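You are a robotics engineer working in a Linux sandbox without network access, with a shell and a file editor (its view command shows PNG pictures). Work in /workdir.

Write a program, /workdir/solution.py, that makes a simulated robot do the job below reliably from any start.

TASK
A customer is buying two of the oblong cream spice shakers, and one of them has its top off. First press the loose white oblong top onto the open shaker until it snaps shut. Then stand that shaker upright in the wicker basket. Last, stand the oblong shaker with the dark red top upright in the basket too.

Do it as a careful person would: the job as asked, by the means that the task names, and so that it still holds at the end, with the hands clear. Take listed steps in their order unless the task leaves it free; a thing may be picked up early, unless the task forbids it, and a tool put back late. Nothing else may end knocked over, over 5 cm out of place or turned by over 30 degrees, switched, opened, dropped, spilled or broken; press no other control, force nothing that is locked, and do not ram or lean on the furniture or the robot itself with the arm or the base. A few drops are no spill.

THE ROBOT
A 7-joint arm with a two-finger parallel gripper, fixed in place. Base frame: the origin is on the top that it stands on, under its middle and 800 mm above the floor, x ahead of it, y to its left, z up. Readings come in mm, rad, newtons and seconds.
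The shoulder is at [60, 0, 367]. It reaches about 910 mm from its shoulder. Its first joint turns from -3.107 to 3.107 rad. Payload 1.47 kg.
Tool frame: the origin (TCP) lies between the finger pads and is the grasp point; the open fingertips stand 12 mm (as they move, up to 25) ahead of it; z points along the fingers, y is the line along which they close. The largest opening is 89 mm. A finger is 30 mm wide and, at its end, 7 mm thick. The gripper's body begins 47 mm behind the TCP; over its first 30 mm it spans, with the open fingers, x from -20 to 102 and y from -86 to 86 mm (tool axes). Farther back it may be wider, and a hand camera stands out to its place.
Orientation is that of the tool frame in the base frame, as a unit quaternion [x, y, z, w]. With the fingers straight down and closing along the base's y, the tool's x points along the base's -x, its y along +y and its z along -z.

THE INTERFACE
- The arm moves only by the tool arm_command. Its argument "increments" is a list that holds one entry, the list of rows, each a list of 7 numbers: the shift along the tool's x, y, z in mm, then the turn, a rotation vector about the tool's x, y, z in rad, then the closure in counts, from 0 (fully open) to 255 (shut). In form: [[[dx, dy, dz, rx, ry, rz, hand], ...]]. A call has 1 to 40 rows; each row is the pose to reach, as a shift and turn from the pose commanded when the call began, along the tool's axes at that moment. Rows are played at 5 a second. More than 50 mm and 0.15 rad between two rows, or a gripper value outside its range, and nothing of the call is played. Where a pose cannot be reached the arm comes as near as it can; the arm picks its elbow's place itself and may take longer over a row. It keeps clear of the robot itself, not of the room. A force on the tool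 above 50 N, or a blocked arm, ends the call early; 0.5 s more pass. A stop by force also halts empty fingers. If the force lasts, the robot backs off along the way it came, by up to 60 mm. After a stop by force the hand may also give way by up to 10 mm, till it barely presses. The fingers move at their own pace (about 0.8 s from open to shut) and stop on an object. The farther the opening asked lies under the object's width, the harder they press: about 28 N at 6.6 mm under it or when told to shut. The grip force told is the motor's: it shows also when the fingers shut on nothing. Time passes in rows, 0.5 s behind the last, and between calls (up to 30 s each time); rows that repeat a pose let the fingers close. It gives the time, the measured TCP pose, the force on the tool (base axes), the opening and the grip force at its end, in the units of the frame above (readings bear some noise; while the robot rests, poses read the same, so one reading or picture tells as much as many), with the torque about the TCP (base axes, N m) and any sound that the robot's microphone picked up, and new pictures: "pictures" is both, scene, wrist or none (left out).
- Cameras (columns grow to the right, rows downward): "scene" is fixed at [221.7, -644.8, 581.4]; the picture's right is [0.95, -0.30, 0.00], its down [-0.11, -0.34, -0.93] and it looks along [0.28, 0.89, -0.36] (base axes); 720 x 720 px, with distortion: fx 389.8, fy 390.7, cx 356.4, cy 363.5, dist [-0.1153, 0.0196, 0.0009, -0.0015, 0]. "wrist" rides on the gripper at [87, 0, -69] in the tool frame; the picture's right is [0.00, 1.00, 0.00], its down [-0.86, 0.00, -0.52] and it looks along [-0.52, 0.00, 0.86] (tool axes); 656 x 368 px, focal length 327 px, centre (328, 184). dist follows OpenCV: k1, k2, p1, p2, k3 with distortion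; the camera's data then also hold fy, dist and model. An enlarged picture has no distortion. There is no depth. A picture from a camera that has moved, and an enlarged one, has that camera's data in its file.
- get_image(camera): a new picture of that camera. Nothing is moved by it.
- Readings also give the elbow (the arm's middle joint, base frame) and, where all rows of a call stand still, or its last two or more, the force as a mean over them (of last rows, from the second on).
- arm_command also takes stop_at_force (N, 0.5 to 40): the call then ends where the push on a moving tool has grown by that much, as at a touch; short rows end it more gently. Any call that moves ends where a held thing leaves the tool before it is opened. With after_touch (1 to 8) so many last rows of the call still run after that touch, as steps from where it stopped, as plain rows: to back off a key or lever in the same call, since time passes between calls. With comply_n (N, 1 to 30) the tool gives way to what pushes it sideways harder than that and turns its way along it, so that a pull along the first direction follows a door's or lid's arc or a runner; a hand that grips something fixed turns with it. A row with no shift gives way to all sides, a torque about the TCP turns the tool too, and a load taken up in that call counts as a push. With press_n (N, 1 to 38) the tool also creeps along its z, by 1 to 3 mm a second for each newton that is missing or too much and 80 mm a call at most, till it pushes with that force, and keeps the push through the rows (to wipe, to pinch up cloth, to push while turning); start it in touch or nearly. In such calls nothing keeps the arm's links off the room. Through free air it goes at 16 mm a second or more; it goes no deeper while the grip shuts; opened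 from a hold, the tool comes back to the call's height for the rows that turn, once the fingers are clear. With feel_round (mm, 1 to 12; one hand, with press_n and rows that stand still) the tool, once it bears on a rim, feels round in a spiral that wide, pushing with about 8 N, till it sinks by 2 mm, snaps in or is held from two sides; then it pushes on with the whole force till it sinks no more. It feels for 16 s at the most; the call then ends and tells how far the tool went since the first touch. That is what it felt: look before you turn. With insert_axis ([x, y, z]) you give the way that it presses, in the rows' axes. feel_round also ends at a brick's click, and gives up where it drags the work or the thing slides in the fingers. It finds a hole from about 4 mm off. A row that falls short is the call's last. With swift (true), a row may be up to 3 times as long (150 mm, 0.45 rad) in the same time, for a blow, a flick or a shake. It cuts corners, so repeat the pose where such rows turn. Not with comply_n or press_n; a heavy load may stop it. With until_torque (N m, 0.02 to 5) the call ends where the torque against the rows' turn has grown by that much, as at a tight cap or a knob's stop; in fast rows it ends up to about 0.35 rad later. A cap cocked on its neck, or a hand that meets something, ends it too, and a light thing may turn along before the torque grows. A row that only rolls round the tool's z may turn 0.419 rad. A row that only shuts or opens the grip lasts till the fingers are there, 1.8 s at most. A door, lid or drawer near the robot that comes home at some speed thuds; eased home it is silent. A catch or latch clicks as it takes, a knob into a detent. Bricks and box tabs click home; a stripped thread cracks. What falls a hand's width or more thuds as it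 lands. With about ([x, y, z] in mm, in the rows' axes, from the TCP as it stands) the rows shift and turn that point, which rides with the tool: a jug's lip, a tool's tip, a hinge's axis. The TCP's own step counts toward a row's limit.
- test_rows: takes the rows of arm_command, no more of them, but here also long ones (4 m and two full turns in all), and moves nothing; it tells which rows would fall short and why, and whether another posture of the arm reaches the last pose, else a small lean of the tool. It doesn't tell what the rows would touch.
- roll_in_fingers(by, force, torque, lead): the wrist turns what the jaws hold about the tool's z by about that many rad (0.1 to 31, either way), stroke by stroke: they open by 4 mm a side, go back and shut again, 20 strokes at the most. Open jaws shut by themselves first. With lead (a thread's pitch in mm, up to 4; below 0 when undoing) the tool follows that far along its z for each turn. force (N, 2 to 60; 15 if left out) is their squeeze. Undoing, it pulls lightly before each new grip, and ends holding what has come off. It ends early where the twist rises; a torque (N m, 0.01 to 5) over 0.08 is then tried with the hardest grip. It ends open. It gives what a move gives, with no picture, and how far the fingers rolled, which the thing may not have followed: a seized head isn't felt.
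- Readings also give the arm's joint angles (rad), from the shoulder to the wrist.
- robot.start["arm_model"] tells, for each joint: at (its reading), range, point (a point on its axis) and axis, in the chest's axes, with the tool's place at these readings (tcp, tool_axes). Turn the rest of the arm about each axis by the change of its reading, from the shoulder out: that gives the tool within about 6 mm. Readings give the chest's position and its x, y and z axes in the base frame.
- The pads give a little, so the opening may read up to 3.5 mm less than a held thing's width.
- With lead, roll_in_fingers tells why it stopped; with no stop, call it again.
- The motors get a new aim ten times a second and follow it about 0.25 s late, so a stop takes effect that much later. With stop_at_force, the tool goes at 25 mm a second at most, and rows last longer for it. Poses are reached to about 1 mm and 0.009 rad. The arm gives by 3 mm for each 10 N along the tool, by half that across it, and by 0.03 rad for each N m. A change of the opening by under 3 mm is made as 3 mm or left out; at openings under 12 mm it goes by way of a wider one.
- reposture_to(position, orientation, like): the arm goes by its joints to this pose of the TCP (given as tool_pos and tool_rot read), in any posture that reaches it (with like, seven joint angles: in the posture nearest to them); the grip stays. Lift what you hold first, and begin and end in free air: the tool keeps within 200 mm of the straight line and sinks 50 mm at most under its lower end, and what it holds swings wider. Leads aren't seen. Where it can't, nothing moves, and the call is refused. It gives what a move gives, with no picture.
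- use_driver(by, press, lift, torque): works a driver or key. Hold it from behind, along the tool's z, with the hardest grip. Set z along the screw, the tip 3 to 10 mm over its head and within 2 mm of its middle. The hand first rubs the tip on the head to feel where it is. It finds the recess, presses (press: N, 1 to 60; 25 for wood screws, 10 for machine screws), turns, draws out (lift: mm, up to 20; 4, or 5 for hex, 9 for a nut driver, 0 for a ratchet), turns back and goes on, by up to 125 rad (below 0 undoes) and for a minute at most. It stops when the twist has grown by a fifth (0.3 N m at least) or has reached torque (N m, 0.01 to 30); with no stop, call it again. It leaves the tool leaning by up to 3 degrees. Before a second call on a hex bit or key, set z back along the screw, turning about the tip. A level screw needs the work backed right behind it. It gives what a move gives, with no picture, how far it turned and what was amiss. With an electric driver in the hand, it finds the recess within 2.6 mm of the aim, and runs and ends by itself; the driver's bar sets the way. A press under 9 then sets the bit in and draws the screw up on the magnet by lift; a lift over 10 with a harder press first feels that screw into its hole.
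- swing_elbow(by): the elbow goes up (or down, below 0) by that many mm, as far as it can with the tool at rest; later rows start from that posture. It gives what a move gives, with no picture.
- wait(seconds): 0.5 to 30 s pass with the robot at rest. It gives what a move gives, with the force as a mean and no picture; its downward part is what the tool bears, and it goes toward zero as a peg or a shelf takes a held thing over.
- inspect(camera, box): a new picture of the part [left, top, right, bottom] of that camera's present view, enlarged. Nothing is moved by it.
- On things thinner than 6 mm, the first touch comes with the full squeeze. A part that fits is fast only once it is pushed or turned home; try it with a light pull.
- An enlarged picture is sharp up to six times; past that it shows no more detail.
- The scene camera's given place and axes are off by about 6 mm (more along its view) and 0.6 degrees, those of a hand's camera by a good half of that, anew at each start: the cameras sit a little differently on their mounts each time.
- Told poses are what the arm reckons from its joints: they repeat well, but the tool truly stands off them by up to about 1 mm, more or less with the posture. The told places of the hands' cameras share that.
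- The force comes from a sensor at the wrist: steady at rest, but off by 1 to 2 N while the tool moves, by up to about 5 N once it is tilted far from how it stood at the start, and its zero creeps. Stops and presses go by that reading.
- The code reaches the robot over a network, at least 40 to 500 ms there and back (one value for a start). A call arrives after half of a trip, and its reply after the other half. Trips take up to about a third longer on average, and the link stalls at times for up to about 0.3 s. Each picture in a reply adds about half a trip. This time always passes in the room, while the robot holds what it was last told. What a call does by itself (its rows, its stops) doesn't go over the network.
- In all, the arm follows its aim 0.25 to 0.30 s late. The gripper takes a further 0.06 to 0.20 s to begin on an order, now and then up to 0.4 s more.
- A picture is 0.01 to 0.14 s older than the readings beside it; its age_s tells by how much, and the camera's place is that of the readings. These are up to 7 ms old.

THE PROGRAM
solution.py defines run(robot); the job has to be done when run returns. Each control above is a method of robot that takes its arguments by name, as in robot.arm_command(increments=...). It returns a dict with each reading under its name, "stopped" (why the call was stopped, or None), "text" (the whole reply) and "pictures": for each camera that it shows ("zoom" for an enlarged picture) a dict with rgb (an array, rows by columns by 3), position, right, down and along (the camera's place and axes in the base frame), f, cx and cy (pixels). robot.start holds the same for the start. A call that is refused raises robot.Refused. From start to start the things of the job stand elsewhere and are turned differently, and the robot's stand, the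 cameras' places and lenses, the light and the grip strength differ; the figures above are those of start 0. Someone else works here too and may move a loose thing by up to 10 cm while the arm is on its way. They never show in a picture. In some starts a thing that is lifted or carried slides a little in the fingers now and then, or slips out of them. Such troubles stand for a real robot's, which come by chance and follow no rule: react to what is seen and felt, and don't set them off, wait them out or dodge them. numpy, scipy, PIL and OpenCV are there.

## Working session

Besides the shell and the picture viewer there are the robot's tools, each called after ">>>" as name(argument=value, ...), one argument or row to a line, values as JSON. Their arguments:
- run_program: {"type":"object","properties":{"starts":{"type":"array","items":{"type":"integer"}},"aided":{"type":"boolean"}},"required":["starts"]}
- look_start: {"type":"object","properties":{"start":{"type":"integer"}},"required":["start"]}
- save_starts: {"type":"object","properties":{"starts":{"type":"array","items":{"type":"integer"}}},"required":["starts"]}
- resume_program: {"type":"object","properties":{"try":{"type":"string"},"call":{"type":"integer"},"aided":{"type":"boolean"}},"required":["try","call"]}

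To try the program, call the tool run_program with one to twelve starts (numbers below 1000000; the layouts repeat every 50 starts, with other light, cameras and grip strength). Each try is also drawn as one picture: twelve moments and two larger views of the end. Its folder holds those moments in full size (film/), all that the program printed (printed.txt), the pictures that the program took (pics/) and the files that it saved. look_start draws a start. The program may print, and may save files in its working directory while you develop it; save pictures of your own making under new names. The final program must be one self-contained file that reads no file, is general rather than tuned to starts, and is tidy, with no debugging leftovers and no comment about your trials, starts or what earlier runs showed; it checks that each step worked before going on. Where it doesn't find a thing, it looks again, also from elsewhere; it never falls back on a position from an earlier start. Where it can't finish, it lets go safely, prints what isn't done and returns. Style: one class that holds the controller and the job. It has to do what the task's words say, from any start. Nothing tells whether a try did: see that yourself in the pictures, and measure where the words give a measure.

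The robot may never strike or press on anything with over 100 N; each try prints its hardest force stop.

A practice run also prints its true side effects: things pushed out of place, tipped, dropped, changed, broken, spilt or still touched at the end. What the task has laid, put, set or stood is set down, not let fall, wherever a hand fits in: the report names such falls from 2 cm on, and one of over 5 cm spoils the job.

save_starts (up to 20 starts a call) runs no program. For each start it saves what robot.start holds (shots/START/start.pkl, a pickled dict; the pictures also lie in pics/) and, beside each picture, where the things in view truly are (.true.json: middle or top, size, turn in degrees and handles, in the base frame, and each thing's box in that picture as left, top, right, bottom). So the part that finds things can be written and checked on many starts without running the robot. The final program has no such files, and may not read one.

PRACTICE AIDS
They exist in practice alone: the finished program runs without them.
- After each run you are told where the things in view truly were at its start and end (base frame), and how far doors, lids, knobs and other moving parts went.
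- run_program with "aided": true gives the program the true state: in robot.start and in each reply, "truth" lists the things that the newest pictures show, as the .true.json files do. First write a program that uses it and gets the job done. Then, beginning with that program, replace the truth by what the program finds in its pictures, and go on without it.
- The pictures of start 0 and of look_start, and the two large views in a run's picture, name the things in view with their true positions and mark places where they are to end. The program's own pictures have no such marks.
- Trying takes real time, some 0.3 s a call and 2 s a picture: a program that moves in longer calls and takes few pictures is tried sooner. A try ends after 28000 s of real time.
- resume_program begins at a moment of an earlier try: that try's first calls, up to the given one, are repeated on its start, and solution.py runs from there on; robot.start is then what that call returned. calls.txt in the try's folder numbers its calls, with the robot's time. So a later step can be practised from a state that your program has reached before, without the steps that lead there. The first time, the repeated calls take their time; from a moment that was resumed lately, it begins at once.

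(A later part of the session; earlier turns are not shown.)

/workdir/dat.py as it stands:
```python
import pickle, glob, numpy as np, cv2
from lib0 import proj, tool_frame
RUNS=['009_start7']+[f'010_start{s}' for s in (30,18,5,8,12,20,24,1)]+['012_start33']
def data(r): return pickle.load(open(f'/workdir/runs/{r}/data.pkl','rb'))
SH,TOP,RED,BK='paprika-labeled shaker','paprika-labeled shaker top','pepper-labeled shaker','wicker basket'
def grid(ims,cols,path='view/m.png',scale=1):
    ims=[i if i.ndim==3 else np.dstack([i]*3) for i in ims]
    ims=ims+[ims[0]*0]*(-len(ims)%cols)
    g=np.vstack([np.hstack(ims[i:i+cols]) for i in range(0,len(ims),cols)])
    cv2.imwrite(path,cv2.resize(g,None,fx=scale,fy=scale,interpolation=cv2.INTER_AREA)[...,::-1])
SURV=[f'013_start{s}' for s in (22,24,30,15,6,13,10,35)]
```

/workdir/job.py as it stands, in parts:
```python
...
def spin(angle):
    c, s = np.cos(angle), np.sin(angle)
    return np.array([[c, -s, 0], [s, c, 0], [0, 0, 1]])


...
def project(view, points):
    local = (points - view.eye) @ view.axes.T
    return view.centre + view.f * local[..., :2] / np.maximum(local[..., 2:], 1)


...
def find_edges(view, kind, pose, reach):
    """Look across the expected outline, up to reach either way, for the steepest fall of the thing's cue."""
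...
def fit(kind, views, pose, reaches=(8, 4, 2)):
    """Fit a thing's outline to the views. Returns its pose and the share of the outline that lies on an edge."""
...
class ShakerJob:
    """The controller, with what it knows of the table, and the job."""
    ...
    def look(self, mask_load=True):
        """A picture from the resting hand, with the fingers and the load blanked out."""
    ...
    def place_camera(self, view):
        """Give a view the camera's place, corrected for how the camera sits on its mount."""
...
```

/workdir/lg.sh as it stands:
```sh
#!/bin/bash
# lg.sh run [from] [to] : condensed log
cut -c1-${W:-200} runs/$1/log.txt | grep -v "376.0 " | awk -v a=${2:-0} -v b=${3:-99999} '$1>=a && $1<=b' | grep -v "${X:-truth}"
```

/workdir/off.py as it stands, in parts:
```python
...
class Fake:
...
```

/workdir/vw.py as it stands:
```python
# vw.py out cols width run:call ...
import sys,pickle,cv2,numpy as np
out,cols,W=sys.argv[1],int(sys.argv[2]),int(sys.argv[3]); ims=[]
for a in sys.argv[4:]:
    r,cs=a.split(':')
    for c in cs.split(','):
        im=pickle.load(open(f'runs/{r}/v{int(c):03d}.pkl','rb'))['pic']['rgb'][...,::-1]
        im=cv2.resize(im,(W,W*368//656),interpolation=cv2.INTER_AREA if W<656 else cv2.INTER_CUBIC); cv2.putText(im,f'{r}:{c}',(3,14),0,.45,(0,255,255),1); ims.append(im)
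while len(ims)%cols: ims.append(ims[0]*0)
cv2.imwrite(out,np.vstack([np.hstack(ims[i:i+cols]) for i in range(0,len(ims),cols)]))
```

>>> run_program(
  starts=[6,13,22,30],
  aided=true,
)

```text
start 6: the program ran to its end; ended at 316 s after 167 calls; force stops 0; side effects: none; picture: runs/015_start6/film.png
truly, at the start (base frame, mm): paprika-labeled shaker middle [798.0, 131.0, 30.0], turned -60.0 degrees; wicker basket middle [476.0, -31.0, 41.0], turned 179.0 degrees; pepper-labeled shaker middle [270.0, 20.0, 30.0], turned -90.0 degrees; spray bottle trigger middle [314.0, 386.0, 225.0], turned to -0.0 degrees (shut 0.0, open 20.0); spray bottle middle [320.0, 350.0, 135.0], turned -80.0 degrees; rubber stamp middle [460.0, 270.0, 39.0], turned 0.0 degrees; sponge middle [360.0, 180.0, 16.0]; coin middle [455.0, 160.0, 1.0], turned -20.0 degrees; marker cap middle [449.0, 339.0, 10.0], turned 8.0 degrees; coin middle [500.0, 160.0, 1.0], turned -90.0 degrees; pepper-labeled shaker top middle [270.0, 20.0, 59.0], turned -90.0 degrees; pepper-labeled shaker flap middle [270.0, -4.0, 65.0], turned to -0.0 degrees (shut 0.0, open 120.0); marker pen middle [442.0, 390.0, 9.0], turned 8.0 degrees; scale power switch middle [598.0, 164.0, 22.0], slid to 0.0 (shut 0.0, open 8.0); ink pad middle [190.0, 310.0, 7.0], turned -90.0 degrees; kitchen scale middle [665.0, 250.0, 9.0], turned 0.0 degrees
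truly, at the end (base frame, mm): paprika-labeled shaker middle [516.0, -33.0, 37.0], turned -92.0 degrees; wicker basket middle [476.0, -31.0, 41.0], turned 179.0 degrees; pepper-labeled shaker middle [433.0, -32.0, 37.0], turned 89.0 degrees; pepper-labeled shaker flap middle [434.0, -8.0, 72.0], turned to -0.0 degrees (shut 0.0, open 120.0); pepper-labeled shaker top middle [433.0, -32.0, 66.0], turned 89.0 degrees; paprika-labeled shaker flap middle [517.0, -14.0, 72.0], turned to -0.0 degrees (shut 0.0, open 120.0); paprika-labeled shaker top middle [516.0, -33.0, 66.0], turned 88.0 degrees; sponge middle [360.0, 180.0, 16.0]; coin middle [455.0, 160.0, 1.0], turned -20.0 degrees; coin middle [500.0, 160.0, 1.0], turned -90.0 degrees; scale power switch middle [598.0, 164.0, 22.0], slid to 0.0 (shut 0.0, open 8.0); rubber stamp middle [460.0, 270.0, 39.0], turned 0.0 degrees; spray bottle middle [320.0, 350.0, 135.0], turned -80.0 degrees; marker cap middle [449.0, 339.0, 10.0], turned 8.0 degrees; kitchen scale middle [665.0, 250.0, 9.0], turned 0.0 degrees; ink pad middle [190.0, 310.0, 7.0], turned -90.0 degrees
truly, parts that move: spray bottle trigger turns from 0 (shut) to 20 (open) degrees: -0 at the start, -0 to -0 on the way, -0 at the end; pepper-labeled shaker flap turns from 0 (shut) to 120 (open) degrees: -0 at the start, -0 to -0 on the way, -0 at the end; scale power switch slides from 0 (shut) to 8 (open) mm: 0 at the start, 0 to 0 on the way, 0 at the end; paprika-labeled shaker flap turns from 0 (shut) to 120 (open) degrees: -0 at the start, -0 to -0 on the way, -0 at the end; salt-labeled shaker flap turns from 0 (shut) to 120 (open) degrees: -0 at the start, -0 to -0 on the way, -0 at the end; kitchen scale tare button slides from 0 (shut) to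 2 (open) mm: -0 at the start, -0 to -0 on the way, -0 at the end; cash box key turns from 0 (shut) to 90 (open) degrees: 0 at the start, 0 to 0 on the way, 0 at the end; dial turns from 0 (shut) to 355 (open) degrees: 0 at the start, 0 to 0 on the way, 0 at the end
Done.
calls 167 time 315.6

start 13: the program ran to its end; ended at 127 s after 75 calls; force stops 0; side effects: shaker/cap is still touched; picture: runs/015_start13/film.png
truly, at the start (base frame, mm): paprika-labeled shaker middle [803.0, 156.0, 30.0], turned -122.0 degrees; wicker basket middle [568.0, -7.0, 41.0], turned 9.0 degrees; pepper-labeled shaker middle [270.0, 20.0, 30.0], turned -90.0 degrees; pepper-labeled shaker flap middle [270.0, -4.0, 65.0], turned to -0.0 degrees (shut 0.0, open 120.0); pepper-labeled shaker top middle [270.0, 20.0, 59.0], turned -90.0 degrees
truly, at the end (base frame, mm): paprika-labeled shaker middle [757.0, 81.0, 30.0], turned -119.0 degrees; wicker basket middle [568.0, -7.0, 41.0], turned 9.0 degrees; pepper-labeled shaker middle [270.0, 20.0, 30.0], turned -90.0 degrees; paprika-labeled shaker top middle [387.0, -110.0, 216.0], turned -90.0 degrees; paprika-labeled shaker flap middle [387.0, -129.0, 222.0], turned to -0.0 degrees (shut 0.0, open 120.0); pepper-labeled shaker flap middle [270.0, -4.0, 65.0], turned to -0.0 degrees (shut 0.0, open 120.0); pepper-labeled shaker top middle [270.0, 20.0, 59.0], turned -90.0 degrees; coin middle [455.0, 160.0, 1.0], turned -20.0 degrees; sponge middle [360.0, 180.0, 16.0]; coin middle [500.0, 160.0, 1.0], turned -90.0 degrees
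truly, parts that move: pepper-labeled shaker flap turns from 0 (shut) to 120 (open) degrees: -0 at the start, -0 to -0 on the way, -0 at the end; spray bottle trigger turns from 0 (shut) to 20 (open) degrees: -0 at the start, -0 to -0 on the way, -0 at the end; scale power switch slides from 0 (shut) to 8 (open) mm: 0 at the start, 0 to 0 on the way, 0 at the end; paprika-labeled shaker flap turns from 0 (shut) to 120 (open) degrees: -0 at the start, -0 to -0 on the way, -0 at the end; salt-labeled shaker flap turns from 0 (shut) to 120 (open) degrees: -0 at the start, -0 to -0 on the way, -0 at the end; kitchen scale tare button slides from 0 (shut) to 2 (open) mm: -0 at the start, -0 to -0 on the way, -0 at the end; cash box key turns from 0 (shut) to 90 (open) degrees: 0 at the start, 0 to 0 on the way, 0 at the end; dial turns from 0 (shut) to 355 (open) degrees: 0 at the start, 0 to 0 on the way, 0 at the end
Trouble: it found no way there; nothing moved
Trouble: it found no way there; nothing moved
Trouble: it found no way there; nothing moved
Trouble: it found no way there; nothing moved
Trouble: it found no way there; nothing moved
Trouble: it found no way there; nothing moved
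Could not withdraw: it found no way there; nothing moved
Not done: press the white top onto the open shaker; stand the white-topped shaker in the basket; stand the red-topped shaker in the basket
calls 75 time 127.0

start 22: the program ran to its end; ended at 301 s after 178 calls; force stops 0; side effects: none; picture: runs/015_start22/film.png
truly, at the start (base frame, mm): paprika-labeled shaker middle [860.0, -107.0, 30.0], turned 26.0 degrees; wicker basket middle [580.0, -36.0, 41.0], turned -109.0 degrees; pepper-labeled shaker middle [270.0, 20.0, 30.0], turned -90.0 degrees; pepper-labeled shaker flap middle [270.0, -4.0, 65.0], turned to -0.0 degrees (shut 0.0, open 120.0); pepper-labeled shaker top middle [270.0, 20.0, 59.0], turned -90.0 degrees; coin middle [455.0, 160.0, 1.0], turned -20.0 degrees; coin middle [500.0, 160.0, 1.0], turned -90.0 degrees; sponge middle [360.0, 180.0, 16.0]; scale power switch middle [598.0, 164.0, 22.0], slid to 0.0 (shut 0.0, open 8.0)
truly, at the end (base frame, mm): paprika-labeled shaker middle [591.0, 3.0, 37.0], turned -18.0 degrees; wicker basket middle [580.0, -36.0, 41.0], turned -109.0 degrees; pepper-labeled shaker middle [567.0, -77.0, 37.0], turned 163.0 degrees; pepper-labeled shaker flap middle [544.0, -71.0, 72.0], turned to -0.0 degrees (shut 0.0, open 120.0); pepper-labeled shaker top middle [567.0, -77.0, 66.0], turned 163.0 degrees; paprika-labeled shaker flap middle [574.0, 9.0, 72.0], turned to -0.0 degrees (shut 0.0, open 120.0); paprika-labeled shaker top middle [591.0, 3.0, 66.0], turned 162.0 degrees; scale power switch middle [598.0, 164.0, 22.0], slid to 0.0 (shut 0.0, open 8.0); coin middle [500.0, 160.0, 1.0], turned -90.0 degrees; coin middle [455.0, 160.0, 1.0], turned -20.0 degrees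; kitchen scale tare button middle [720.0, 164.0, 19.0], slid to -0.0 (shut 0.0, open 2.0); sponge middle [360.0, 180.0, 16.0]; rubber stamp middle [460.0, 270.0, 39.0], turned 0.0 degrees; kitchen scale middle [665.0, 250.0, 9.0], turned 0.0 degrees
truly, parts that move: pepper-labeled shaker flap turns from 0 (shut) to 120 (open) degrees: -0 at the start, -0 to -0 on the way, -0 at the end; scale power switch slides from 0 (shut) to 8 (open) mm: 0 at the start, 0 to 0 on the way, 0 at the end; spray bottle trigger turns from 0 (shut) to 20 (open) degrees: -0 at the start, -0 to -0 on the way, -0 at the end; paprika-labeled shaker flap turns from 0 (shut) to 120 (open) degrees: -0 at the start, -0 to -0 on the way, -0 at the end; salt-labeled shaker flap turns from 0 (shut) to 120 (open) degrees: -0 at the start, -0 to -0 on the way, -0 at the end; kitchen scale tare button slides from 0 (shut) to 2 (open) mm: -0 at the start, -0 to -0 on the way, -0 at the end; cash box key turns from 0 (shut) to 90 (open) degrees: 0 at the start, 0 to 0 on the way, 0 at the end; dial turns from 0 (shut) to 355 (open) degrees: 0 at the start, 0 to 0 on the way, 0 at the end
Trouble: the open shaker is not where it was
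Done.
calls 178 time 300.8

start 30: the program ran to its end; ended at 1234 s after 705 calls; force stops 0; side effects: none; picture: runs/015_start30/film.png
truly, at the start (base frame, mm): paprika-labeled shaker middle [747.0, 482.0, 30.0], turned 98.0 degrees; wicker basket middle [469.0, 209.0, 41.0], turned 136.0 degrees; pepper-labeled shaker middle [247.0, 64.0, 30.0], turned -45.0 degrees; pepper-labeled shaker flap middle [264.0, 47.0, 65.0], turned to -0.0 degrees (shut 0.0, open 120.0); pepper-labeled shaker top middle [247.0, 64.0, 59.0], turned -45.0 degrees
truly, at the end (base frame, mm): paprika-labeled shaker middle [682.0, 343.0, 30.0], turned 76.0 degrees; wicker basket middle [469.0, 209.0, 41.0], turned 136.0 degrees; pepper-labeled shaker middle [247.0, 64.0, 30.0], turned -45.0 degrees; paprika-labeled shaker flap middle [632.0, 423.0, 14.0], turned to -0.0 degrees (shut 0.0, open 120.0); paprika-labeled shaker top middle [632.0, 405.0, 8.0], turned 90.0 degrees; salt-labeled shaker flap middle [598.0, 627.0, 65.0], turned to -0.0 degrees (shut 0.0, open 120.0); salt-labeled shaker top middle [583.0, 640.0, 59.0], turned -41.0 degrees; salt-labeled shaker middle [583.0, 640.0, 30.0], turned -41.0 degrees; kitchen scale middle [364.0, 506.0, 9.0], turned 45.0 degrees; coin middle [311.0, 325.0, 1.0], turned -45.0 degrees; coin middle [279.0, 294.0, 1.0], turned 25.0 degrees; serving bowl middle [675.0, 760.0, 30.0], turned -45.0 degrees; dial middle [374.0, 714.0, 48.0], turned to 0.0 degrees (shut 0.0, open 355.0); rubber stamp middle [205.0, 375.0, 39.0], turned 45.0 degrees; kitchen timer middle [374.0, 714.0, 17.0], turned 45.0 degrees
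truly, parts that move: pepper-labeled shaker flap turns from 0 (shut) to 120 (open) degrees: -0 at the start, -0 to -0 on the way, -0 at the end; paprika-labeled shaker flap turns from 0 (shut) to 120 (open) degrees: -0 at the start, -0 to 0.3 on the way, -0 at the end; salt-labeled shaker flap turns from 0 (shut) to 120 (open) degrees: -0 at the start, -0 to -0 on the way, -0 at the end; kitchen scale tare button slides from 0 (shut) to 2 (open) mm: -0 at the start, -0 to -0 on the way, -0 at the end; scale power switch slides from 0 (shut) to 8 (open) mm: 0 at the start, 0 to 0 on the way, 0 at the end; dial turns from 0 (shut) to 355 (open) degrees: 0 at the start, 0 to 0 on the way, 0 at the end
Trouble: the top did not snap shut
Trouble: the top did not snap shut
Trouble: the top did not snap shut
Trouble: the top did not snap shut
Trouble: the top did not snap shut
Trouble: the top did not snap shut
Not done: press the white top onto the open shaker; stand the white-topped shaker in the basket; stand the red-topped shaker in the basket
calls 705 time 1233.9
```

```bash
cd /workdir; W=170 ./lg.sh 015_start13 21 70; echo ======; X=zzz W=190 ./lg.sh 015_start30 55 140 | grep -v "travel\|choose_site"
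```

```text
  21   36.7  things {'basket': '[565.6 -8.4 0.00 0.13]', 'red': '[269.5 20.4 0.00 1.57]', 'open': '[803.1 155.3 0.00 1.00]', 'top': '[840.0 19.4 0.00 1.57]'} {shift=[1.70
  21   36.7 close_shaker
  21   36.7   locate top
  21   36.7     travel [801.4 18.5 160.9 0.02 0.55]
  24   47.4     fit top [840.0 19.4 0.00 1.57] -> [839.9 19.6 0.00 1.56] 89.6deg q=0.98
  24   47.4   locate open
  24   47.4     travel [765.3 147.4 160.9 0.21 0.55]
  26   50.2     fit open [803.1 155.3 0.00 1.00] -> [803.0 155.1 0.00 1.00] 57.3deg q=0.99
  26   50.2   shaker_may_stay
  26   50.2    = shaker_may_stay False 
  26   50.2   bring_near open
  26   50.2     pick open
  26   50.2       travel [790.4 135.4 133.4 1.00 0.31]
  29   54.9       fit open [803.0 155.1 0.00 1.00] -> [803.6 155.5 0.00 1.00] 57.3deg q=0.99
  32   60.4       *  {'stop_at_force': 6} tcp [802.3, 154.8, 61.0] F [-0.2, 0.3, -0.4] w 62.9 
  37   65.9      = pick {kind=open, pose=[802.5 154.3 61.9 1.00 0.31], lean=0.31, width=39.20, room=20.14, opening=63.20, offset=[-18.6 -0.26 59.1], yaw=0, square=False, 
  37   65.9     choose_site {kind=open, pose=[802.5 154.3 61.9 1.00 0.31], lean=0.31, width=39.20, room=20.14, opening=63.20, offset=[-18.6 -0.26 59.1], yaw=0, square=Fal
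  37   65.9      = choose_site {place=[755.9 80.7 0.00], pose=[756.1 80.5 62.0 1.05 0.31], cost=3.80, enclosed=False} cpu 6.9
  37   65.9     put_down {place=[755.9 80.7 0.00], pose=[756.1 80.5 62.0 1.05 0.31], cost=3.80, enclosed=False}
  37   65.9       travel [756.1 80.5 76.0 1.05 0.31]
  40   78.1       *  {'stop_at_force': 3} tcp [756.4, 80.4, 61.9] F [-0.3, -0.1, 0.7] w 38.3 stopped in row 11: the force on the tool changed by as much as was asked; the
  44   84.3     locate open
  44   84.3       travel [717.5 76.3 160.9 0.12 0.55]
  47   89.0       fit open [755.9 80.7 0.00 1.04] -> [756.6 80.2 0.00 1.06] 60.9deg q=1.00
  47   89.0   take_top
  47   89.0     bring_near top
  47   89.0       pick top
  47   89.0         travel [814.2 19.8 92.2 -0.01 0.35]
  50   93.0         fit top [839.9 19.6 0.00 1.56] -> [839.9 19.2 0.00 1.57] 89.8deg q=0.98
  52   96.8         *  {'stop_at_force': 6} tcp [839.6, 19.5, 21.8] F [-0.4, -0.4, 0.2] w 88.8 
  53   98.5        = pick {kind=top, pose=[839.9 19.6 21.8 -0.01 0.35], lean=0.35, width=78, room=8.46, opening=89.00, offset=[-7.2 0.40 20.5], yaw=1.57, square=False, co
  53   98.5       choose_site {kind=top, pose=[839.9 19.6 21.8 -0.01 0.35], lean=0.35, width=78, room=8.46, opening=89.00, offset=[-7.2 0.40 20.5], yaw=1.57, square=False
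  53   98.5        = choose_site {place=[387.9 -111.3 0.00], pose=[387.6 -110.9 21.7 0.00 0.35], cost=2.63, enclosed=False} 
  53   98.5       put_down {place=[387.9 -111.3 0.00], pose=[387.6 -110.9 21.7 0.00 0.35], cost=2.63, enclosed=False}
  53   98.5         travel [387.6 -110.9 35.7 0.00 0.35]
  56  109.8           reposture [387.6 -110.9 230.0 0.00 0.35]
  57  109.8             REFUSED reposture_to it found no way there; nothing moved
  57  109.8           !! reposture Refused('it found no way there; nothing moved')
  57  109.8         !! travel Refused('it found no way there; nothing moved')
  57  109.8       !! put_down Refused('it found no way there; nothing moved')
  57  109.8     !! bring_near Refused('it found no way there; nothing moved')
  57  109.8   !! take_top Refused('it found no way there; nothing moved')
  57  109.8 !! close_shaker Refused('it found no way there; nothing moved')
  57  109.8 let_go
  57  109.8   choose_site {kind=top, pose=[839.9 19.6 21.8 -0.01 0.35], lean=0.35, width=78, room=8.46, opening=89.00, offset=[-7.2 0.40 20.5], yaw=1.57, square=False, co
  57  109.8    = choose_site {place=[387.9 -111.3 0.00], pose=[387.6 -110.9 21.7 0.00 0.35], cost=2.63, enclosed=False} 
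  57  109.8   put_down {place=[387.9 -111.3 0.00], pose=[387.6 -110.9 21.7 0.00 0.35], cost=2.63, enclosed=False}
  57  109.8     travel [387.6 -110.9 35.7 0.00 0.35]
  59  112.7       reposture [387.6 -110.9 230.0 0.00 0.35]
  60  112.7         REFUSED reposture_to it found no way there; nothing moved
  60  112.7       !! reposture Refused('it found no way there; nothing moved')
  60  112.7     !! travel Refused('it found no way there; nothing moved')
  60  112.7   !! put_down Refused('it found no way there; nothing moved')
  60  112.7 !! let_go Refused('it found no way there; nothing moved')
  60  112.7 let_go
  60  112.7   choose_site {kind=top, pose=[839.9 19.6 21.8 -0.01 0.35], lean=0.35, width=78, room=8.46, opening=89.00, offset=[-7.2 0.40 20.5], yaw=1.57, square=False, co
  60  112.7    = choose_site {place=[387.9 -111.3 0.00], pose=[387.6 -110.9 21.7 0.00 0.35], cost=2.63, enclosed=False} 
  60  112.7   put_down {place=[387.9 -111.3 0.00], pose=[387.6 -110.9 21.7 0.00 0.35], cost=2.63, enclosed=False}
  60  112.7     travel [387.6 -110.9 35.7 0.00 0.35]
  62  115.5       reposture [387.6 -110.9 230.0 0.00 0.35]
  63  115.5         REFUSED reposture_to it found no way there; nothing moved
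  63  115.5       !! reposture Refused('it found no way there; nothing moved')
  63  115.5     !! travel Refused('it found no way there; nothing moved')
  63  115.5   !! put_down Refused('it found no way there; nothing moved')
  63  115.5 !! let_go Refused('it found no way there; nothing moved')
  63  115.5 let_go
  63  115.5   choose_site {kind=top, pose=[839.9 19.6 21.8 -0.01 0.35], lean=0.35, width=78, room=8.46, opening=89.00, offset=[-7.2 0.40 20.5], yaw=1.57, square=False, co
  63  115.5    = choose_site {place=[387.9 -111.3 0.00], pose=[387.6 -110.9 21.7 0.00 0.35], cost=2.63, enclosed=False} 
  63  115.5   put_down {place=[387.9 -111.3 0.00], pose=[387.6 -110.9 21.7 0.00 0.35], cost=2.63, enclosed=False}
  63  115.5     travel [387.6 -110.9 35.7 0.00 0.35]
  65  118.4       reposture [387.6 -110.9 230.1 0.00 0.35]
  66  118.4         REFUSED reposture_to it found no way there; nothing moved
  66  118.4       !! reposture Refused('it found no way there; nothing moved')
  66  118.4     !! travel Refused('it found no way there; nothing moved')
  66  118.4   !! put_down Refused('it found no way there; nothing moved')
  66  118.4 !! let_go Refused('it found no way there; nothing moved')
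  66  118.4 let_go
  66  118.4   choose_site {kind=top, pose=[839.9 19.6 21.8 -0.01 0.35], lean=0.35, width=78, room=8.46, opening=89.00, offset=[-7.2 0.40 20.5], yaw=1.57, square=False, co
  66  118.4    = choose_site {place=[387.9 -111.3 0.00], pose=[387.6 -110.9 21.7 0.00 0.35], cost=2.63, enclosed=False} 
  66  118.4   put_down {place=[387.9 -111.3 0.00], pose=[387.6 -110.9 21.7 0.00 0.35], cost=2.63, enclosed=False}
  66  118.4     travel [387.6 -110.9 35.7 0.00 0.35]
  68  121.3       reposture [387.6 -110.9 230.0 0.00 0.35]
  69  121.3         REFUSED reposture_to it found no way there; nothing moved
  69  121.3       !! reposture Refused('it found no way there; nothing moved')
  69  121.3     !! travel Refused('it found no way there; nothing moved')
  69  121.3   !! put_down Refused('it found no way there; nothing moved')
  69  121.3 !! let_go Refused('it found no way there; nothing moved')
  69  121.3 let_go
  69  121.3   choose_site {kind=top, pose=[839.9 19.6 21.8 -0.01 0.35], lean=0.35, width=78, room=8.46, opening=89.00, offset=[-7.2 0.40 20.5], yaw=1.57, square=False, co
  69  121.3    = choose_site {place=[387.9 -111.3 0.00], pose=[387.6 -110.9 21.7 0.00 0.35], cost=2.63, enclosed=False} 
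  69  121.3   put_down {place=[387.9 -111.3 0.00], pose=[387.6 -110.9 21.7 0.00 0.35], cost=2.63, enclosed=False}
  69  121.3     travel [387.6 -110.9 35.7 0.00 0.35]
======
  55  112.8         *  {'stop_at_force': 6} tcp [650.7, 466.3, 20.7] F [0.1, -0.4, -0.1] w 88.8 
  57  115.7        = pick {kind=top, pose=[649.3 463.7 20.5 0.78 0.22], lean=0.22, width=78, room=30.27, opening=89.00, offset=[-4.80 -0.16 21.3], yaw=1.57, square=False, cost=0.43} 
  57  115.7       put_down {place=[582.5 465.9 0.00], pose=[582.7 465.8 21.8 0.79 0.22], cost=0.34, enclosed=False}
  60  121.6         *  {'stop_at_force': 3} tcp [583.3, 465.8, 22.1] F [0.3, -0.5, 0.0] w 75.2 stopped in row 9: the force on the tool changed by as much as was asked; the commanded pos
  63  126.5       locate top
  66  130.6           truth SH=[671.0, 347.0, 30.0] 74.0deg; BK=[469.0, 209.0, 41.0] 136.0deg; TOP=[584.0, 468.0, 8.0] -44.0deg
  66  130.6         fit top [582.5 465.9 0.00 2.36] -> [583.2 464.5 0.00 2.36] 135.4deg q=0.96
  66  130.6     pick top
  69  137.1         truth SH=[671.0, 347.0, 30.0] 74.0deg; BK=[469.0, 209.0, 41.0] 136.0deg; TOP=[584.0, 468.0, 8.0] -44.0deg
  69  137.1       fit top [583.2 464.5 0.00 2.36] -> [584.6 464.2 0.00 2.37] 135.7deg q=0.93
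  72  142.8       *  {'stop_at_force': 6} tcp [584.2, 463.6, 23.9] F [-0.2, -0.4, -0.3] w 70.4 
  74  145.8      = pick {kind=top, pose=[583.2 464.5 24.6 -0.78 0.00], lean=0.00, width=47.00, room=40.00, opening=71.00, offset=[0.11 0.10 25.1], yaw=0, square=True, cost=-1.92} 
  74  145.8   seat_top
  74  145.8     aim_top
  77  154.5         truth SH=[671.0, 347.0, 30.0] 74.0deg; BK=[469.0, 209.0, 41.0] 136.0deg; TOP=[658.0, 300.0, 145.0] 74.0deg
  77  154.5       fit top [657.7 300.6 137.7 1.29] -> [658.3 301.9 137.7 1.29] 73.7deg q=0.95
  77  154.5       fit open [669.8 344.6 0.00 1.29] -> [670.8 345.6 0.00 1.29] 74.0deg q=0.98
  77  154.5      = aim_top [670.0 344.2 77.1 1.30 0.00] 
  80  160.2     *  {'stop_at_force': 3} tcp [670.6, 344.4, 84.9] F [-0.1, -0.3, 0.9] w 47.2 stopped in row 6: the force on the tool changed by as much as was asked; the commanded pos
  87  169.2     *  {'stop_at_force': 3} tcp [670.0, 344.1, 80.0] F [0.4, -0.2, 0.4] w 47.2 stopped in row 10: the force on the tool changed by as much as was asked; the commanded po
  91  175.7   press_top
  94  179.0       truth SH=[672.0, 348.0, 30.0] 74.0deg; BK=[469.0, 209.0, 41.0] 136.0deg; TOP=[671.0, 344.0, 63.0] 74.0deg tilt9
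  94  179.0     fit white [670.8 345.6 0.00 1.29] -> [671.1 346.3 0.00 1.29] 74.1deg q=0.73
 101  190.5     *  {'stop_at_force': 3} tcp [671.5, 346.2, 93.0] F [0.4, -0.2, 0.1] w 0.0 stopped in row 10: the force on the tool changed by as much as was asked; the commanded po
 102  192.6     *  {'press_n': 14, 'comply_n': 2} tcp [674.5, 349.2, 92.2] F [-1.5, -1.7, 14.4] w 0.0 
 103  194.6     *  {'press_n': 22, 'comply_n': 2} tcp [676.5, 350.6, 92.2] F [-2.1, -1.7, 22.2] w 0.0 
 104  196.7     *  {'press_n': 30, 'comply_n': 2} tcp [676.1, 349.8, 91.6] F [-3.3, -3.1, 29.3] w 0.0 
 105  198.9     *  {'press_n': 38, 'comply_n': 2} tcp [674.9, 348.0, 90.7] F [-2.9, -3.1, 35.3] w 0.0 
 106  201.8     *  {'press_n': 38, 'comply_n': 2} tcp [673.7, 346.5, 90.3] F [-0.4, -0.9, 2.3] w 0.0 stopped in row 6: the arm was blocked; the commanded pose is now the measured one
 109  207.3       truth SH=[674.0, 350.0, 30.0] 75.0deg; BK=[469.0, 209.0, 41.0] 136.0deg; TOP=[674.0, 347.0, 63.0] 75.0deg tilt9
 109  207.3     fit white [671.1 346.3 0.00 1.29] -> [673.8 348.3 0.00 1.31] 74.8deg q=0.78
 109  207.3     bring_near top
 109  207.3       pick top
 112  211.2           truth SH=[674.0, 350.0, 30.0] 75.0deg; BK=[469.0, 209.0, 41.0] 136.0deg; TOP=[674.0, 347.0, 63.0] 75.0deg tilt9
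 112  211.2         fit top [673.8 348.3 52.0 1.31] -> [674.5 349.3 52.0 1.30] 74.7deg q=0.73
 115  217.2         *  {'stop_at_force': 6} tcp [675.1, 349.8, 77.0] F [0.2, -0.4, 0.2] w 70.8 
 120  223.2        = pick {kind=top, pose=[673.8 348.3 76.6 1.31 0.00], lean=0.00, width=47.00, room=40.00, opening=71.00, offset=[0.34 -0.39 24.0], yaw=0, square=True, cost=-1.96} 
 120  223.2       put_down {place=[574.5 393.9 0.00], pose=[574.8 393.5 24.0 1.31 0.00], cost=0.98, enclosed=False}
 124  230.9         *  {'stop_at_force': 3} tcp [574.9, 394.4, 24.7] F [0.0, -0.1, -0.3] w 47.2 stopped in row 9: the force on the tool changed by as much as was asked; the commanded pos
 128  237.5       locate top
 131  242.8           truth SH=[676.0, 350.0, 30.0] 75.0deg; BK=[469.0, 209.0, 41.0] 136.0deg; TOP=[575.0, 392.0, 8.0] 75.0deg
 131  242.8         fit top [574.5 393.9 0.00 1.31] -> [574.6 388.5 0.00 1.31] 74.9deg q=0.97
 131  242.8   !! press_top RuntimeError('the top did not snap shut')
 131  242.8 !! close_shaker RuntimeError('the top did not snap shut')
 131  242.8 let_go
 132  244.4 survey
 135  253.9     truth SH=[676.0, 350.0, 30.0] 75.0deg; BK=[469.0, 209.0, 41.0] 136.0deg
 137  257.2     truth SH=[676.0, 350.0, 30.0] 75.0deg; BK=[469.0, 209.0, 41.0] 136.0deg
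 139  260.8     truth SH=[676.0, 350.0, 30.0] 75.0deg; BK=[469.0, 209.0, 41.0] 136.0deg; RED=[247.0, 64.0, 59.0] -45.0deg
```

```bash
cd /workdir && cat > ana.py <<'EOF'
import sys,glob,pickle,numpy as np, job as S
from off import Fake
NM={'paprika-labeled shaker':'open','paprika-labeled shaker top':'top','pepper-labeled shaker top':'red'}
def load(run,call):
    d=pickle.load(open(f'runs/{run}/v{call:03d}.pkl','rb')); j=S.ShakerJob(Fake(d)); j.mount=d['mount']; j.held=d['held']
    return j,d
def calls(run): return sorted(int(f[-7:-4]) for f in glob.glob(f'runs/{run}/v*.pkl'))
if __name__=='__main__':
  run=sys.argv[1]
  for c in calls(run):
    if c<int(sys.argv[2]) or c>int(sys.argv[3]): continue
    j,d=load(run,c)
    if not j.mount.known: continue
    v=j.look(mask_load=False)
    for t in d['truth']:
        k=NM.get(t['name'])
        if not k or t.get('tilt'): continue
        z=t['foot_top_z'][0] if k!='red' else t['foot_top_z'][0]-51
        p=np.r_[t['centre'][:2],z,np.radians(t['yaw'])]
        f,q=S.fit(k,[v],p,(6,4,2))
        if q<0.8: continue
        e=f-p; et=e[:3]@S.spin(j.pose[3])
        print(c,k,'tcp',j.pose.round(2)[:3].round(),j.pose[3:].round(2),'at',p[:3],'err base',e[:2].round(1),'along/left',et[:2].round(1),'yaw %.1f q %.2f'%(np.degrees(e[3]),q),'px',S.project(v,p[:3]).round())
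  print(j.mount)
EOF
python3 ana.py 015_start30 22 200; grep -n " q \[" runs/015_start13/log.txt | head; sed -n 54,58p runs/015_start13/calls.txt | cut -c1-300
```

```text
23 open tcp [617. 469. 375.] [0.71 0.55] at [747. 482.   0.] err base [-2.1 -4.1] along/left [-4.3 -1.7] yaw -0.4 q 0.99 px [379. 137.]
23 top tcp [617. 469. 375.] [0.71 0.55] at [650. 467.   0.] err base [-1.2 -3.8] along/left [-3.4 -2.1] yaw -0.4 q 0.98 px [344. 195.]
25 open tcp [465. 342. 376.] [0.7  0.55] at [747. 482.   0.] err base [-1.9 -5.5] along/left [-5. -3.] yaw 1.1 q 0.88 px [378.  -1.]
25 top tcp [465. 342. 376.] [0.7  0.55] at [650. 467.   0.] err base [-1.7 -4.6] along/left [-4.3 -2.4] yaw 0.0 q 0.97 px [344.  57.]
27 red tcp [304. 206. 377.] [0.7  0.54] at [247.  64.   0.] err base [-2.1 -2.4] along/left [-3.2 -0.5] yaw -0.3 q 0.99 px [380. 303.]
30 open tcp [618. 439. 161.] [0.67 0.55] at [747. 482.   0.] err base [-3.  -3.8] along/left [-4.7 -1.1] yaw -0.1 q 0.98 px [386.  71.]
30 top tcp [618. 439. 161.] [0.67 0.55] at [650. 467.   0.] err base [-0.7 -3.3] along/left [-2.6 -2.1] yaw -0.3 q 0.97 px [326. 180.]
32 open tcp [715. 455. 161.] [0.61 0.54] at [747. 482.   0.] err base [-0.8 -3. ] along/left [-2.4 -2. ] yaw -0.4 q 0.98 px [324. 179.]
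32 top tcp [715. 455. 161.] [0.61 0.54] at [650. 467.   0.] err base [ 0.6 -2.5] along/left [-0.9 -2.4] yaw -0.4 q 0.97 px [271. 291.]
35 open tcp [687. 472. 110.] [0.13 0.88] at [747. 482.   0.] err base [-1.8 -2.5] along/left [-2.1 -2.3] yaw -0.1 q 0.97 px [327. 209.]
35 top tcp [687. 472. 110.] [0.13 0.88] at [650. 467.   0.] err base [ 0. -2.] along/left [-0.2 -1.9] yaw -0.2 q 0.99 px [332. 373.]
50 open tcp [637. 327. 161.] [0.52 0.54] at [671. 347.   0.] err base [-1.2 -2.4] along/left [-2.2 -1.5] yaw 0.0 q 0.99 px [328. 182.]
50 top tcp [637. 327. 161.] [0.52 0.54] at [650. 467.   0.] err base [-0.2 -5.1] along/left [-2.7 -4.3] yaw -0.1 q 0.96 px [183. 131.]
53 open tcp [639. 452.  94.] [0.78 0.22] at [671. 347.   0.] err base [-1.5 -0.3] along/left [-1.3  0.8] yaw -0.5 q 0.99 px [487. 273.]
53 top tcp [639. 452.  94.] [0.78 0.22] at [650. 467.   0.] err base [ 0.3 -1.6] along/left [-0.9 -1.4] yaw -0.3 q 0.92 px [324. 168.]
66 open tcp [555. 440. 162.] [0.73 0.54] at [671. 347.   0.] err base [-2.9 -0.9] along/left [-2.7  1.3] yaw 0.0 q 0.99 px [517. 199.]
66 top tcp [555. 440. 162.] [0.73 0.54] at [584. 468.   0.] err base [-0.8 -3.5] along/left [-2.9 -2. ] yaw -0.6 q 0.96 px [329. 181.]
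69 top tcp [583. 464. 100.] [-0.77  0.01] at [584. 468.   0.] err base [ 0.6 -3.8] along/left [ 3.  -2.3] yaw -0.3 q 0.94 px [323. 164.]
77 open tcp [658. 300. 163.] [1.29 0.  ] at [671. 347.   0.] err base [-0.1 -1.4] along/left [-1.4 -0.2] yaw 0.0 q 0.98 px [328.  49.]
77 top tcp [658. 300. 163.] [1.29 0.  ] at [658. 300. 137.] err base [0.2 1.3] along/left [1.3 0.2] yaw -0.3 q 0.95 px [331. 251.]
131 open tcp [544. 371. 161.] [0.66 0.54] at [676. 350.   0.] err base [-2.7 -2.3] along/left [-3.6 -0.2] yaw -0.1 q 0.98 px [451. 114.]
131 top tcp [544. 371. 161.] [0.66 0.54] at [575. 392.   0.] err base [-0.4 -3.5] along/left [-2.4 -2.6] yaw -0.1 q 0.98 px [332. 184.]
139 red tcp [ 360. -110.  376.] [-0.35  0.55] at [247.  64.   0.] err base [-1.7  0.9] along/left [-1.9  0.3] yaw -0.3 q 1.00 px [246. 326.]
141 red tcp [380.   0. 376.] [-0.01  0.54] at [247.  64.   0.] err base [-2.7  0. ] along/left [-2.7  0. ] yaw -0.2 q 0.99 px [288. 301.]
143 open tcp [591.   1. 376.] [0.01 0.55] at [676. 350.   0.] err base [-1.2 -5.7] along/left [-1.2 -5.6] yaw -1.3 q 0.83 px [ 88. 154.]
145 open tcp [790.  -1. 376.] [-0.    0.54] at [676. 350.   0.] err base [-0.3 -5. ] along/left [-0.2 -5. ] yaw -0.7 q 0.98 px [ 89. 291.]
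147 open tcp [746. 250. 376.] [0.35 0.55] at [676. 350.   0.] err base [-0.8 -3.2] along/left [-1.8 -2.7] yaw -0.8 q 0.99 px [250. 233.]
147 top tcp [746. 250. 376.] [0.35 0.55] at [575. 392.   0.] err base [ 0.  -2.3] along/left [-0.8 -2.2] yaw -0.7 q 0.96 px [200. 289.]
149 open tcp [558. 182. 376.] [0.35 0.55] at [676. 350.   0.] err base [-2.  -4.8] along/left [-3.5 -3.9] yaw -0.5 q 0.88 px [246.  97.]
149 top tcp [558. 182. 376.] [0.35 0.55] at [575. 392.   0.] err base [-0.5 -4.1] along/left [-1.9 -3.7] yaw -1.0 q 0.91 px [196. 153.]
151 red tcp [361. 108. 376.] [0.36 0.54] at [247.  64.   0.] err base [-2.9 -1.3] along/left [-3.2 -0.2] yaw -0.3 q 0.99 px [332. 293.]
153 red tcp [304. 207. 377.] [0.7  0.54] at [247.  64.   0.] err base [-2.3 -2.9] along/left [-3.6 -0.8] yaw -0.2 q 0.99 px [379. 302.]
155 open tcp [466. 341. 377.] [0.7  0.55] at [676. 350.   0.] err base [-3.2 -3.9] along/left [-4.9 -1. ] yaw -0.2 q 0.99 px [417.  95.]
155 top tcp [466. 341. 377.] [0.7  0.55] at [575. 392.   0.] err base [-1.6 -4.5] along/left [-4.1 -2.4] yaw -0.2 q 0.99 px [350. 131.]
157 open tcp [618. 471. 378.] [0.7  0.55] at [676. 350.   0.] err base [-2. -3.] along/left [-3.5 -1. ] yaw -0.3 q 0.99 px [419. 233.]
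157 top tcp [618. 471. 378.] [0.7  0.55] at [575. 392.   0.] err base [-1.  -3.9] along/left [-3.3 -2.3] yaw 0.1 q 0.99 px [352. 268.]
160 open tcp [544. 364. 162.] [0.65 0.55] at [676. 350.   0.] err base [-3.  -2.7] along/left [-4.  -0.4] yaw -0.1 q 0.98 px [442. 109.]
160 top tcp [544. 364. 162.] [0.65 0.55] at [575. 392.   0.] err base [-0.6 -3.8] along/left [-2.7 -2.7] yaw -0.2 q 0.96 px [324. 180.]
162 open tcp [640. 327. 161.] [0.52 0.54] at [676. 350.   0.] err base [-1.4 -2.7] along/left [-2.6 -1.7] yaw -0.3 q 0.99 px [325. 178.]
162 top tcp [640. 327. 161.] [0.52 0.54] at [575. 392.   0.] err base [ 0.7 -3.8] along/left [-1.2 -3.6] yaw -0.7 q 0.97 px [218. 264.]
165 open tcp [674. 347. 137.] [1.3 0. ] at [676. 350.   0.] err base [-0.2 -0.6] along/left [-0.6  0.1] yaw -0.3 q 0.95 px [330. 129.]
165 top tcp [674. 347. 137.] [1.3 0. ] at [575. 392.   0.] err base [ 2.7 -2.4] along/left [-1.6 -3.2] yaw -0.5 q 0.97 px [159. 111.]
180 open tcp [636. 326. 160.] [0.52 0.54] at [672. 345.   0.] err base [-1.5 -3.1] along/left [-2.8 -2. ] yaw -0.6 q 0.98 px [331. 180.]
180 top tcp [636. 326. 160.] [0.52 0.54] at [575. 392.   0.] err base [ 0.9 -3.6] along/left [-1.  -3.6] yaw -0.7 q 0.96 px [220. 258.]
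183 open tcp [575. 388.  99.] [1.3 0. ] at [672. 345.   0.] err base [-3.6 -0.1] along/left [-1.   3.5] yaw 0.1 q 0.95 px [509. 181.]
183 top tcp [575. 388.  99.] [1.3 0. ] at [575. 392.   0.] err base [-0.1 -1.6] along/left [-1.5 -0.3] yaw -0.1 q 0.95 px [327. 154.]
195 open tcp [659. 298. 163.] [1.31 0.  ] at [672. 345.   0.] err base [-0.7 -2.2] along/left [-2.3  0.2] yaw -0.4 q 0.98 px [328.  48.]
195 top tcp [659. 298. 163.] [1.31 0.  ] at [660. 298. 137.] err base [0.1 1.9] along/left [1.9 0.4] yaw -0.0 q 0.97 px [332. 249.]
namespace(shift=array([-3.2, -0.1,  5.3]), turn=array([ 2.69743144e-05, -4.10032628e-04,  1.30329551e-02]), zoom=np.float64(0.9973883967551899), known=True)
5:   2    4.9    q [0.01 -0.84 -0.01 2.72 -0.01 0.72 0.01]
54 100.9 s arm_command
55 106.6 s arm_command
56 109.8 s arm_command
57 111.7 s arm_command
58 112.7 s arm_command
```

```bash
cd /workdir && cat > truecal.py <<'EOF'
import sys; from ana import *
from scipy.optimize import least_squares
def truecal(run,maxv=60,zoom=False):
    E=[]
    cs=calls(run); known=[c for c in cs if load(run,c)[1]['mount'].known]; m0=load(run,known[0])[1]['mount']
    for c in cs[:maxv]:
        j,d=load(run,c); j.mount=m0; v=j.look(mask_load=False)
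        for t in d['truth']:
            k=NM.get(t['name'])
            if not k or t.get('tilt'): continue
            z=t['foot_top_z'][0] if k!='red' else t['foot_top_z'][0]-51
            if k=='top' and 45<z<62: k='white'; z=round(z-51.5)
            p=np.r_[t['centre'][:2],z,np.radians(t['yaw'])]
            f,q=S.fit(k,[v],p,(6,4,2))
            if q>0.85: E.append((S.find_edges(v,k,f,2),p,j))
    def res(x):
        out=[]
        for e,p,j in E:
            j.mount=S.Record(shift=x[:3],turn=x[3:6]*.01,zoom=1+x[6]*.01*zoom,known=True); j.place_camera(e.view)
            out.append((((S.project(e.view,p[:3]+e.points@S.spin(p[3]).T)-e.pixels)*e.across).sum(1)+x[7])*e.weight)
        return np.concatenate(out)
    x0=np.r_[m0.shift,m0.turn*100,0,0]; r=least_squares(res,x0,loss='soft_l1')
    print(run,len(E),'est',np.r_[m0.shift,m0.turn*100,(m0.zoom-1)*100].round(2),'\n     true',r.x.round(2),'rms %.2f'%np.sqrt(np.mean(r.fun**2)))
    return r.x
if __name__=='__main__':
  for run in sys.argv[1:]:
    truecal(run); truecal(run,zoom=True)
EOF
python3 truecal.py 015_start30 015_start6 015_start13 015_start22; python3 -c "
import pickle
d=pickle.load(open('runs/015_start30/v023.pkl','rb')); print({k:v for k,v in d['pic'].items() if k!='rgb'})
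for c in (47,50): print(pickle.load(open('runs/015_start13/v%03d.pkl'%c,'rb'))['q'])"; python3 vw.py view/a.png 2 656 015_start30:23,27,77,32
```

```text
015_start30 76 est [-3.2  -0.1   5.3   0.   -0.04  1.3  -0.26] 
     true [-1.72  0.72  0.83  0.9   0.97  1.08  1.53  0.22] rms 1.35
015_start30 76 est [-3.2  -0.1   5.3   0.   -0.04  1.3  -0.26] 
     true [-0.75  0.8  -0.54  0.92  0.91  1.09  0.64  0.23] rms 1.33
015_start6 35 est [-0.4   0.2   7.    0.79  0.45 -0.9   0.11] 
     true [-0.51  1.17  7.48  0.99  0.44 -0.75 -7.04  0.42] rms 0.81
015_start6 35 est [-0.4   0.2   7.    0.79  0.45 -0.9   0.11] 
     true [-0.11  1.25  6.78  1.02  0.45 -0.73  0.3   0.44] rms 0.80
015_start13 22 est [ 1.7   3.2  -0.9  -0.06 -0.04  0.45  0.02] 
     true [ 1.9   2.31 -0.56 -0.06 -0.1   0.28  0.93  0.18] rms 0.55
015_start13 22 est [ 1.7   3.2  -0.9  -0.06 -0.04  0.45  0.02] 
     true [ 2.02  2.32 -0.77 -0.06 -0.09  0.28  0.08  0.18] rms 0.55
015_start22 52 est [-4.1   0.8  -6.5   0.69 -0.84  0.24  0.54] 
     true [-6.14  0.36 -4.52  0.81 -0.84  0.06 -5.84 -0.  ] rms 0.92
015_start22 52 est [-4.1   0.8  -6.5   0.69 -0.84  0.24  0.54] 
     true [-5.44  0.17 -5.63  0.74 -0.85  0.01  0.48  0.01] rms 0.91
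{'position': array([646.4, 494. , 479.9]), 'right': array([ 0.6477, -0.7619,  0.0043]), 'down': array([-0.7619, -0.6477, -0.004 ]), 'along': array([ 5.9e-03, -6.0e-04, -1.0e+00]), 'f': 327.3, 'cx': 328.0, 'cy': 184.0, 'age_s': 0.026}
[0.138, 0.625, -0.016, 1.927, 0.054, 0.045, -0.038]
[0.066, 1.091, -0.058, 1.169, 0.07, 0.529, 0.002]
```

View /workdir/view/a.png

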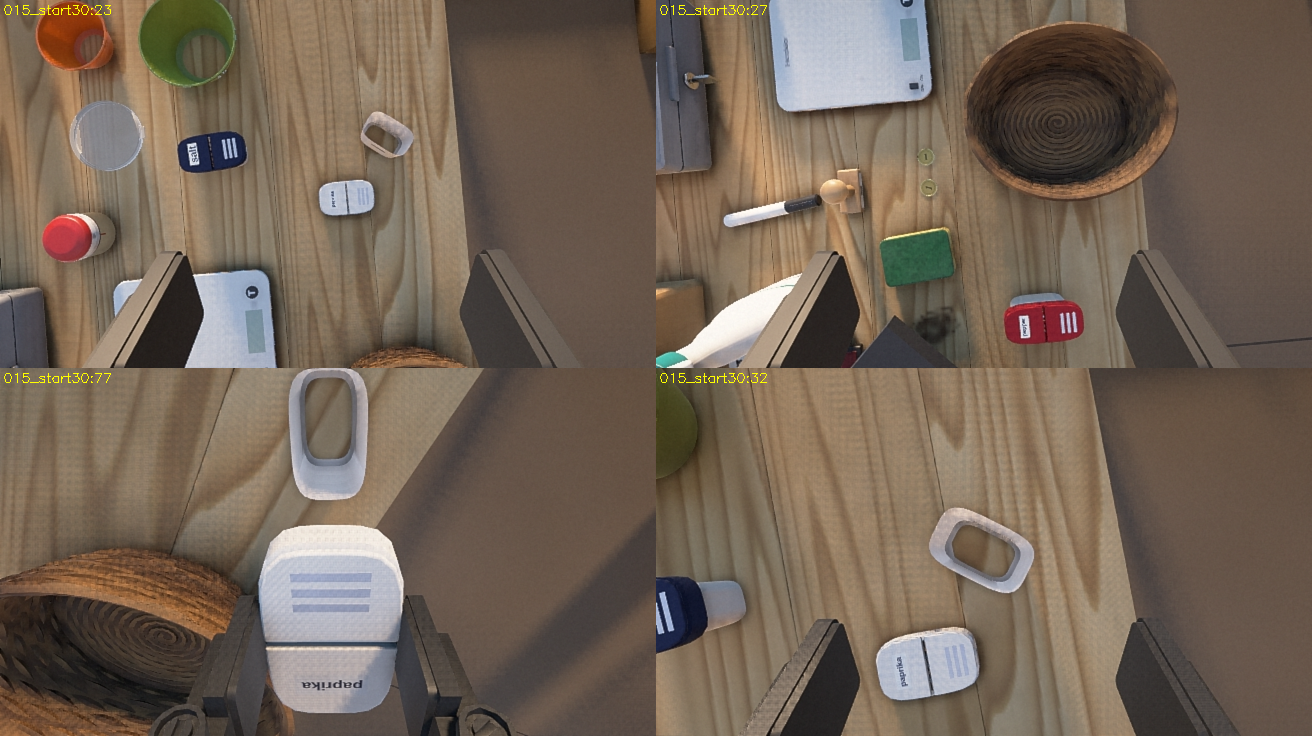

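```bash
cd /workdir && cat > pads.py <<'EOF'
from ana import *; import cv2
T={'015_start30':[-1.72,0.72,0.83,0.9,0.97,1.08],'015_start6':[-0.51,1.17,7.48,0.99,0.44,-0.75],'015_start13':[1.9,2.31,-0.56,-0.06,-0.1,0.28],'015_start22':[-6.14,0.36,-4.52,0.81,-0.84,0.06]}
rows=[]
for run,x in T.items():
    cs=calls(run); m0=load(run,cs[14])[1]['mount']
    g=np.mean([np.log(load(run,c)[1]['pic']['rgb'].astype(np.float32)+6) for c in cs[:9]],0)
    im=np.clip((g-2.5)*90,0,255).astype(np.uint8)[...,::-1]; k=2
    im=cv2.resize(im,None,fx=k,fy=k,interpolation=cv2.INTER_CUBIC)
    for m,col in ((m0,(0,0,255)),(S.Record(shift=np.array(x[:3]),turn=np.array(x[3:])*.01,zoom=1,known=True),(0,255,0))):
        j,d=load(run,cs[2]); j.mount=m; v=j.look()
        for y in (-44.45,44.45):
            P=np.array([(14.2,y,-11),(14.2,y,11),(-14.2,y,11),(-14.2,y,-11)])
            px=(S.project(v,j.tcp+P@j.tool.T)+.5)*k-.5
            cv2.polylines(im,[(px*16).astype(np.int32)],False,col,1,cv2.LINE_AA,4)
    print(run,d['w'])
    rows.append(np.hstack([im[440:,220:520],im[440:,820:1120]]))
cv2.imwrite('view/a.png',np.vstack([np.hstack(rows[:2]),np.hstack(rows[2:])]))
EOF
python3 pads.py; cat runs/015_start30/pics/000_wrist.json
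```

```text
015_start30 88.8
015_start6 88.8
{"position": [399.2, 4.3, 370.9], "right": [-0.0003, 1.0, 0.0065], "down": [0.8558, -0.0031, 0.5173], "along": [0.5174, 0.0056, -0.8557], "f": 327.3, "cx": 328.0, "cy": 184.0, "age_s": 0.035}Traceback (most recent call last):
  File "/workdir/pads.py", line 5, in <module>
    cs=calls(run); m0=load(run,cs[14])[1]['mount']
                               ~~^^^^
IndexError: list index out of range
```

View /workdir/view/a.png

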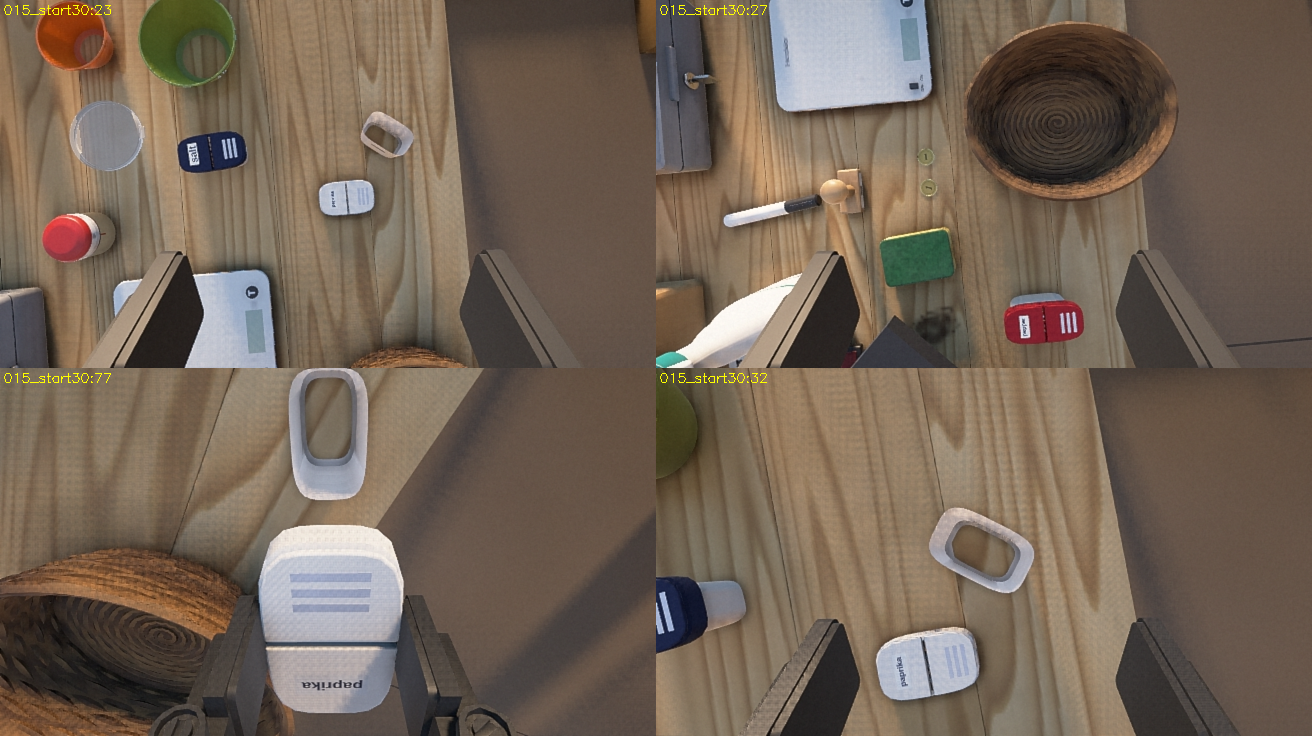

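```bash
cd /workdir && sed -i 's/cs\[14\]/cs[12]/' pads.py && python3 pads.py
```

```text
015_start30 88.8
015_start6 88.8
015_start13 88.8
015_start22 88.8
```

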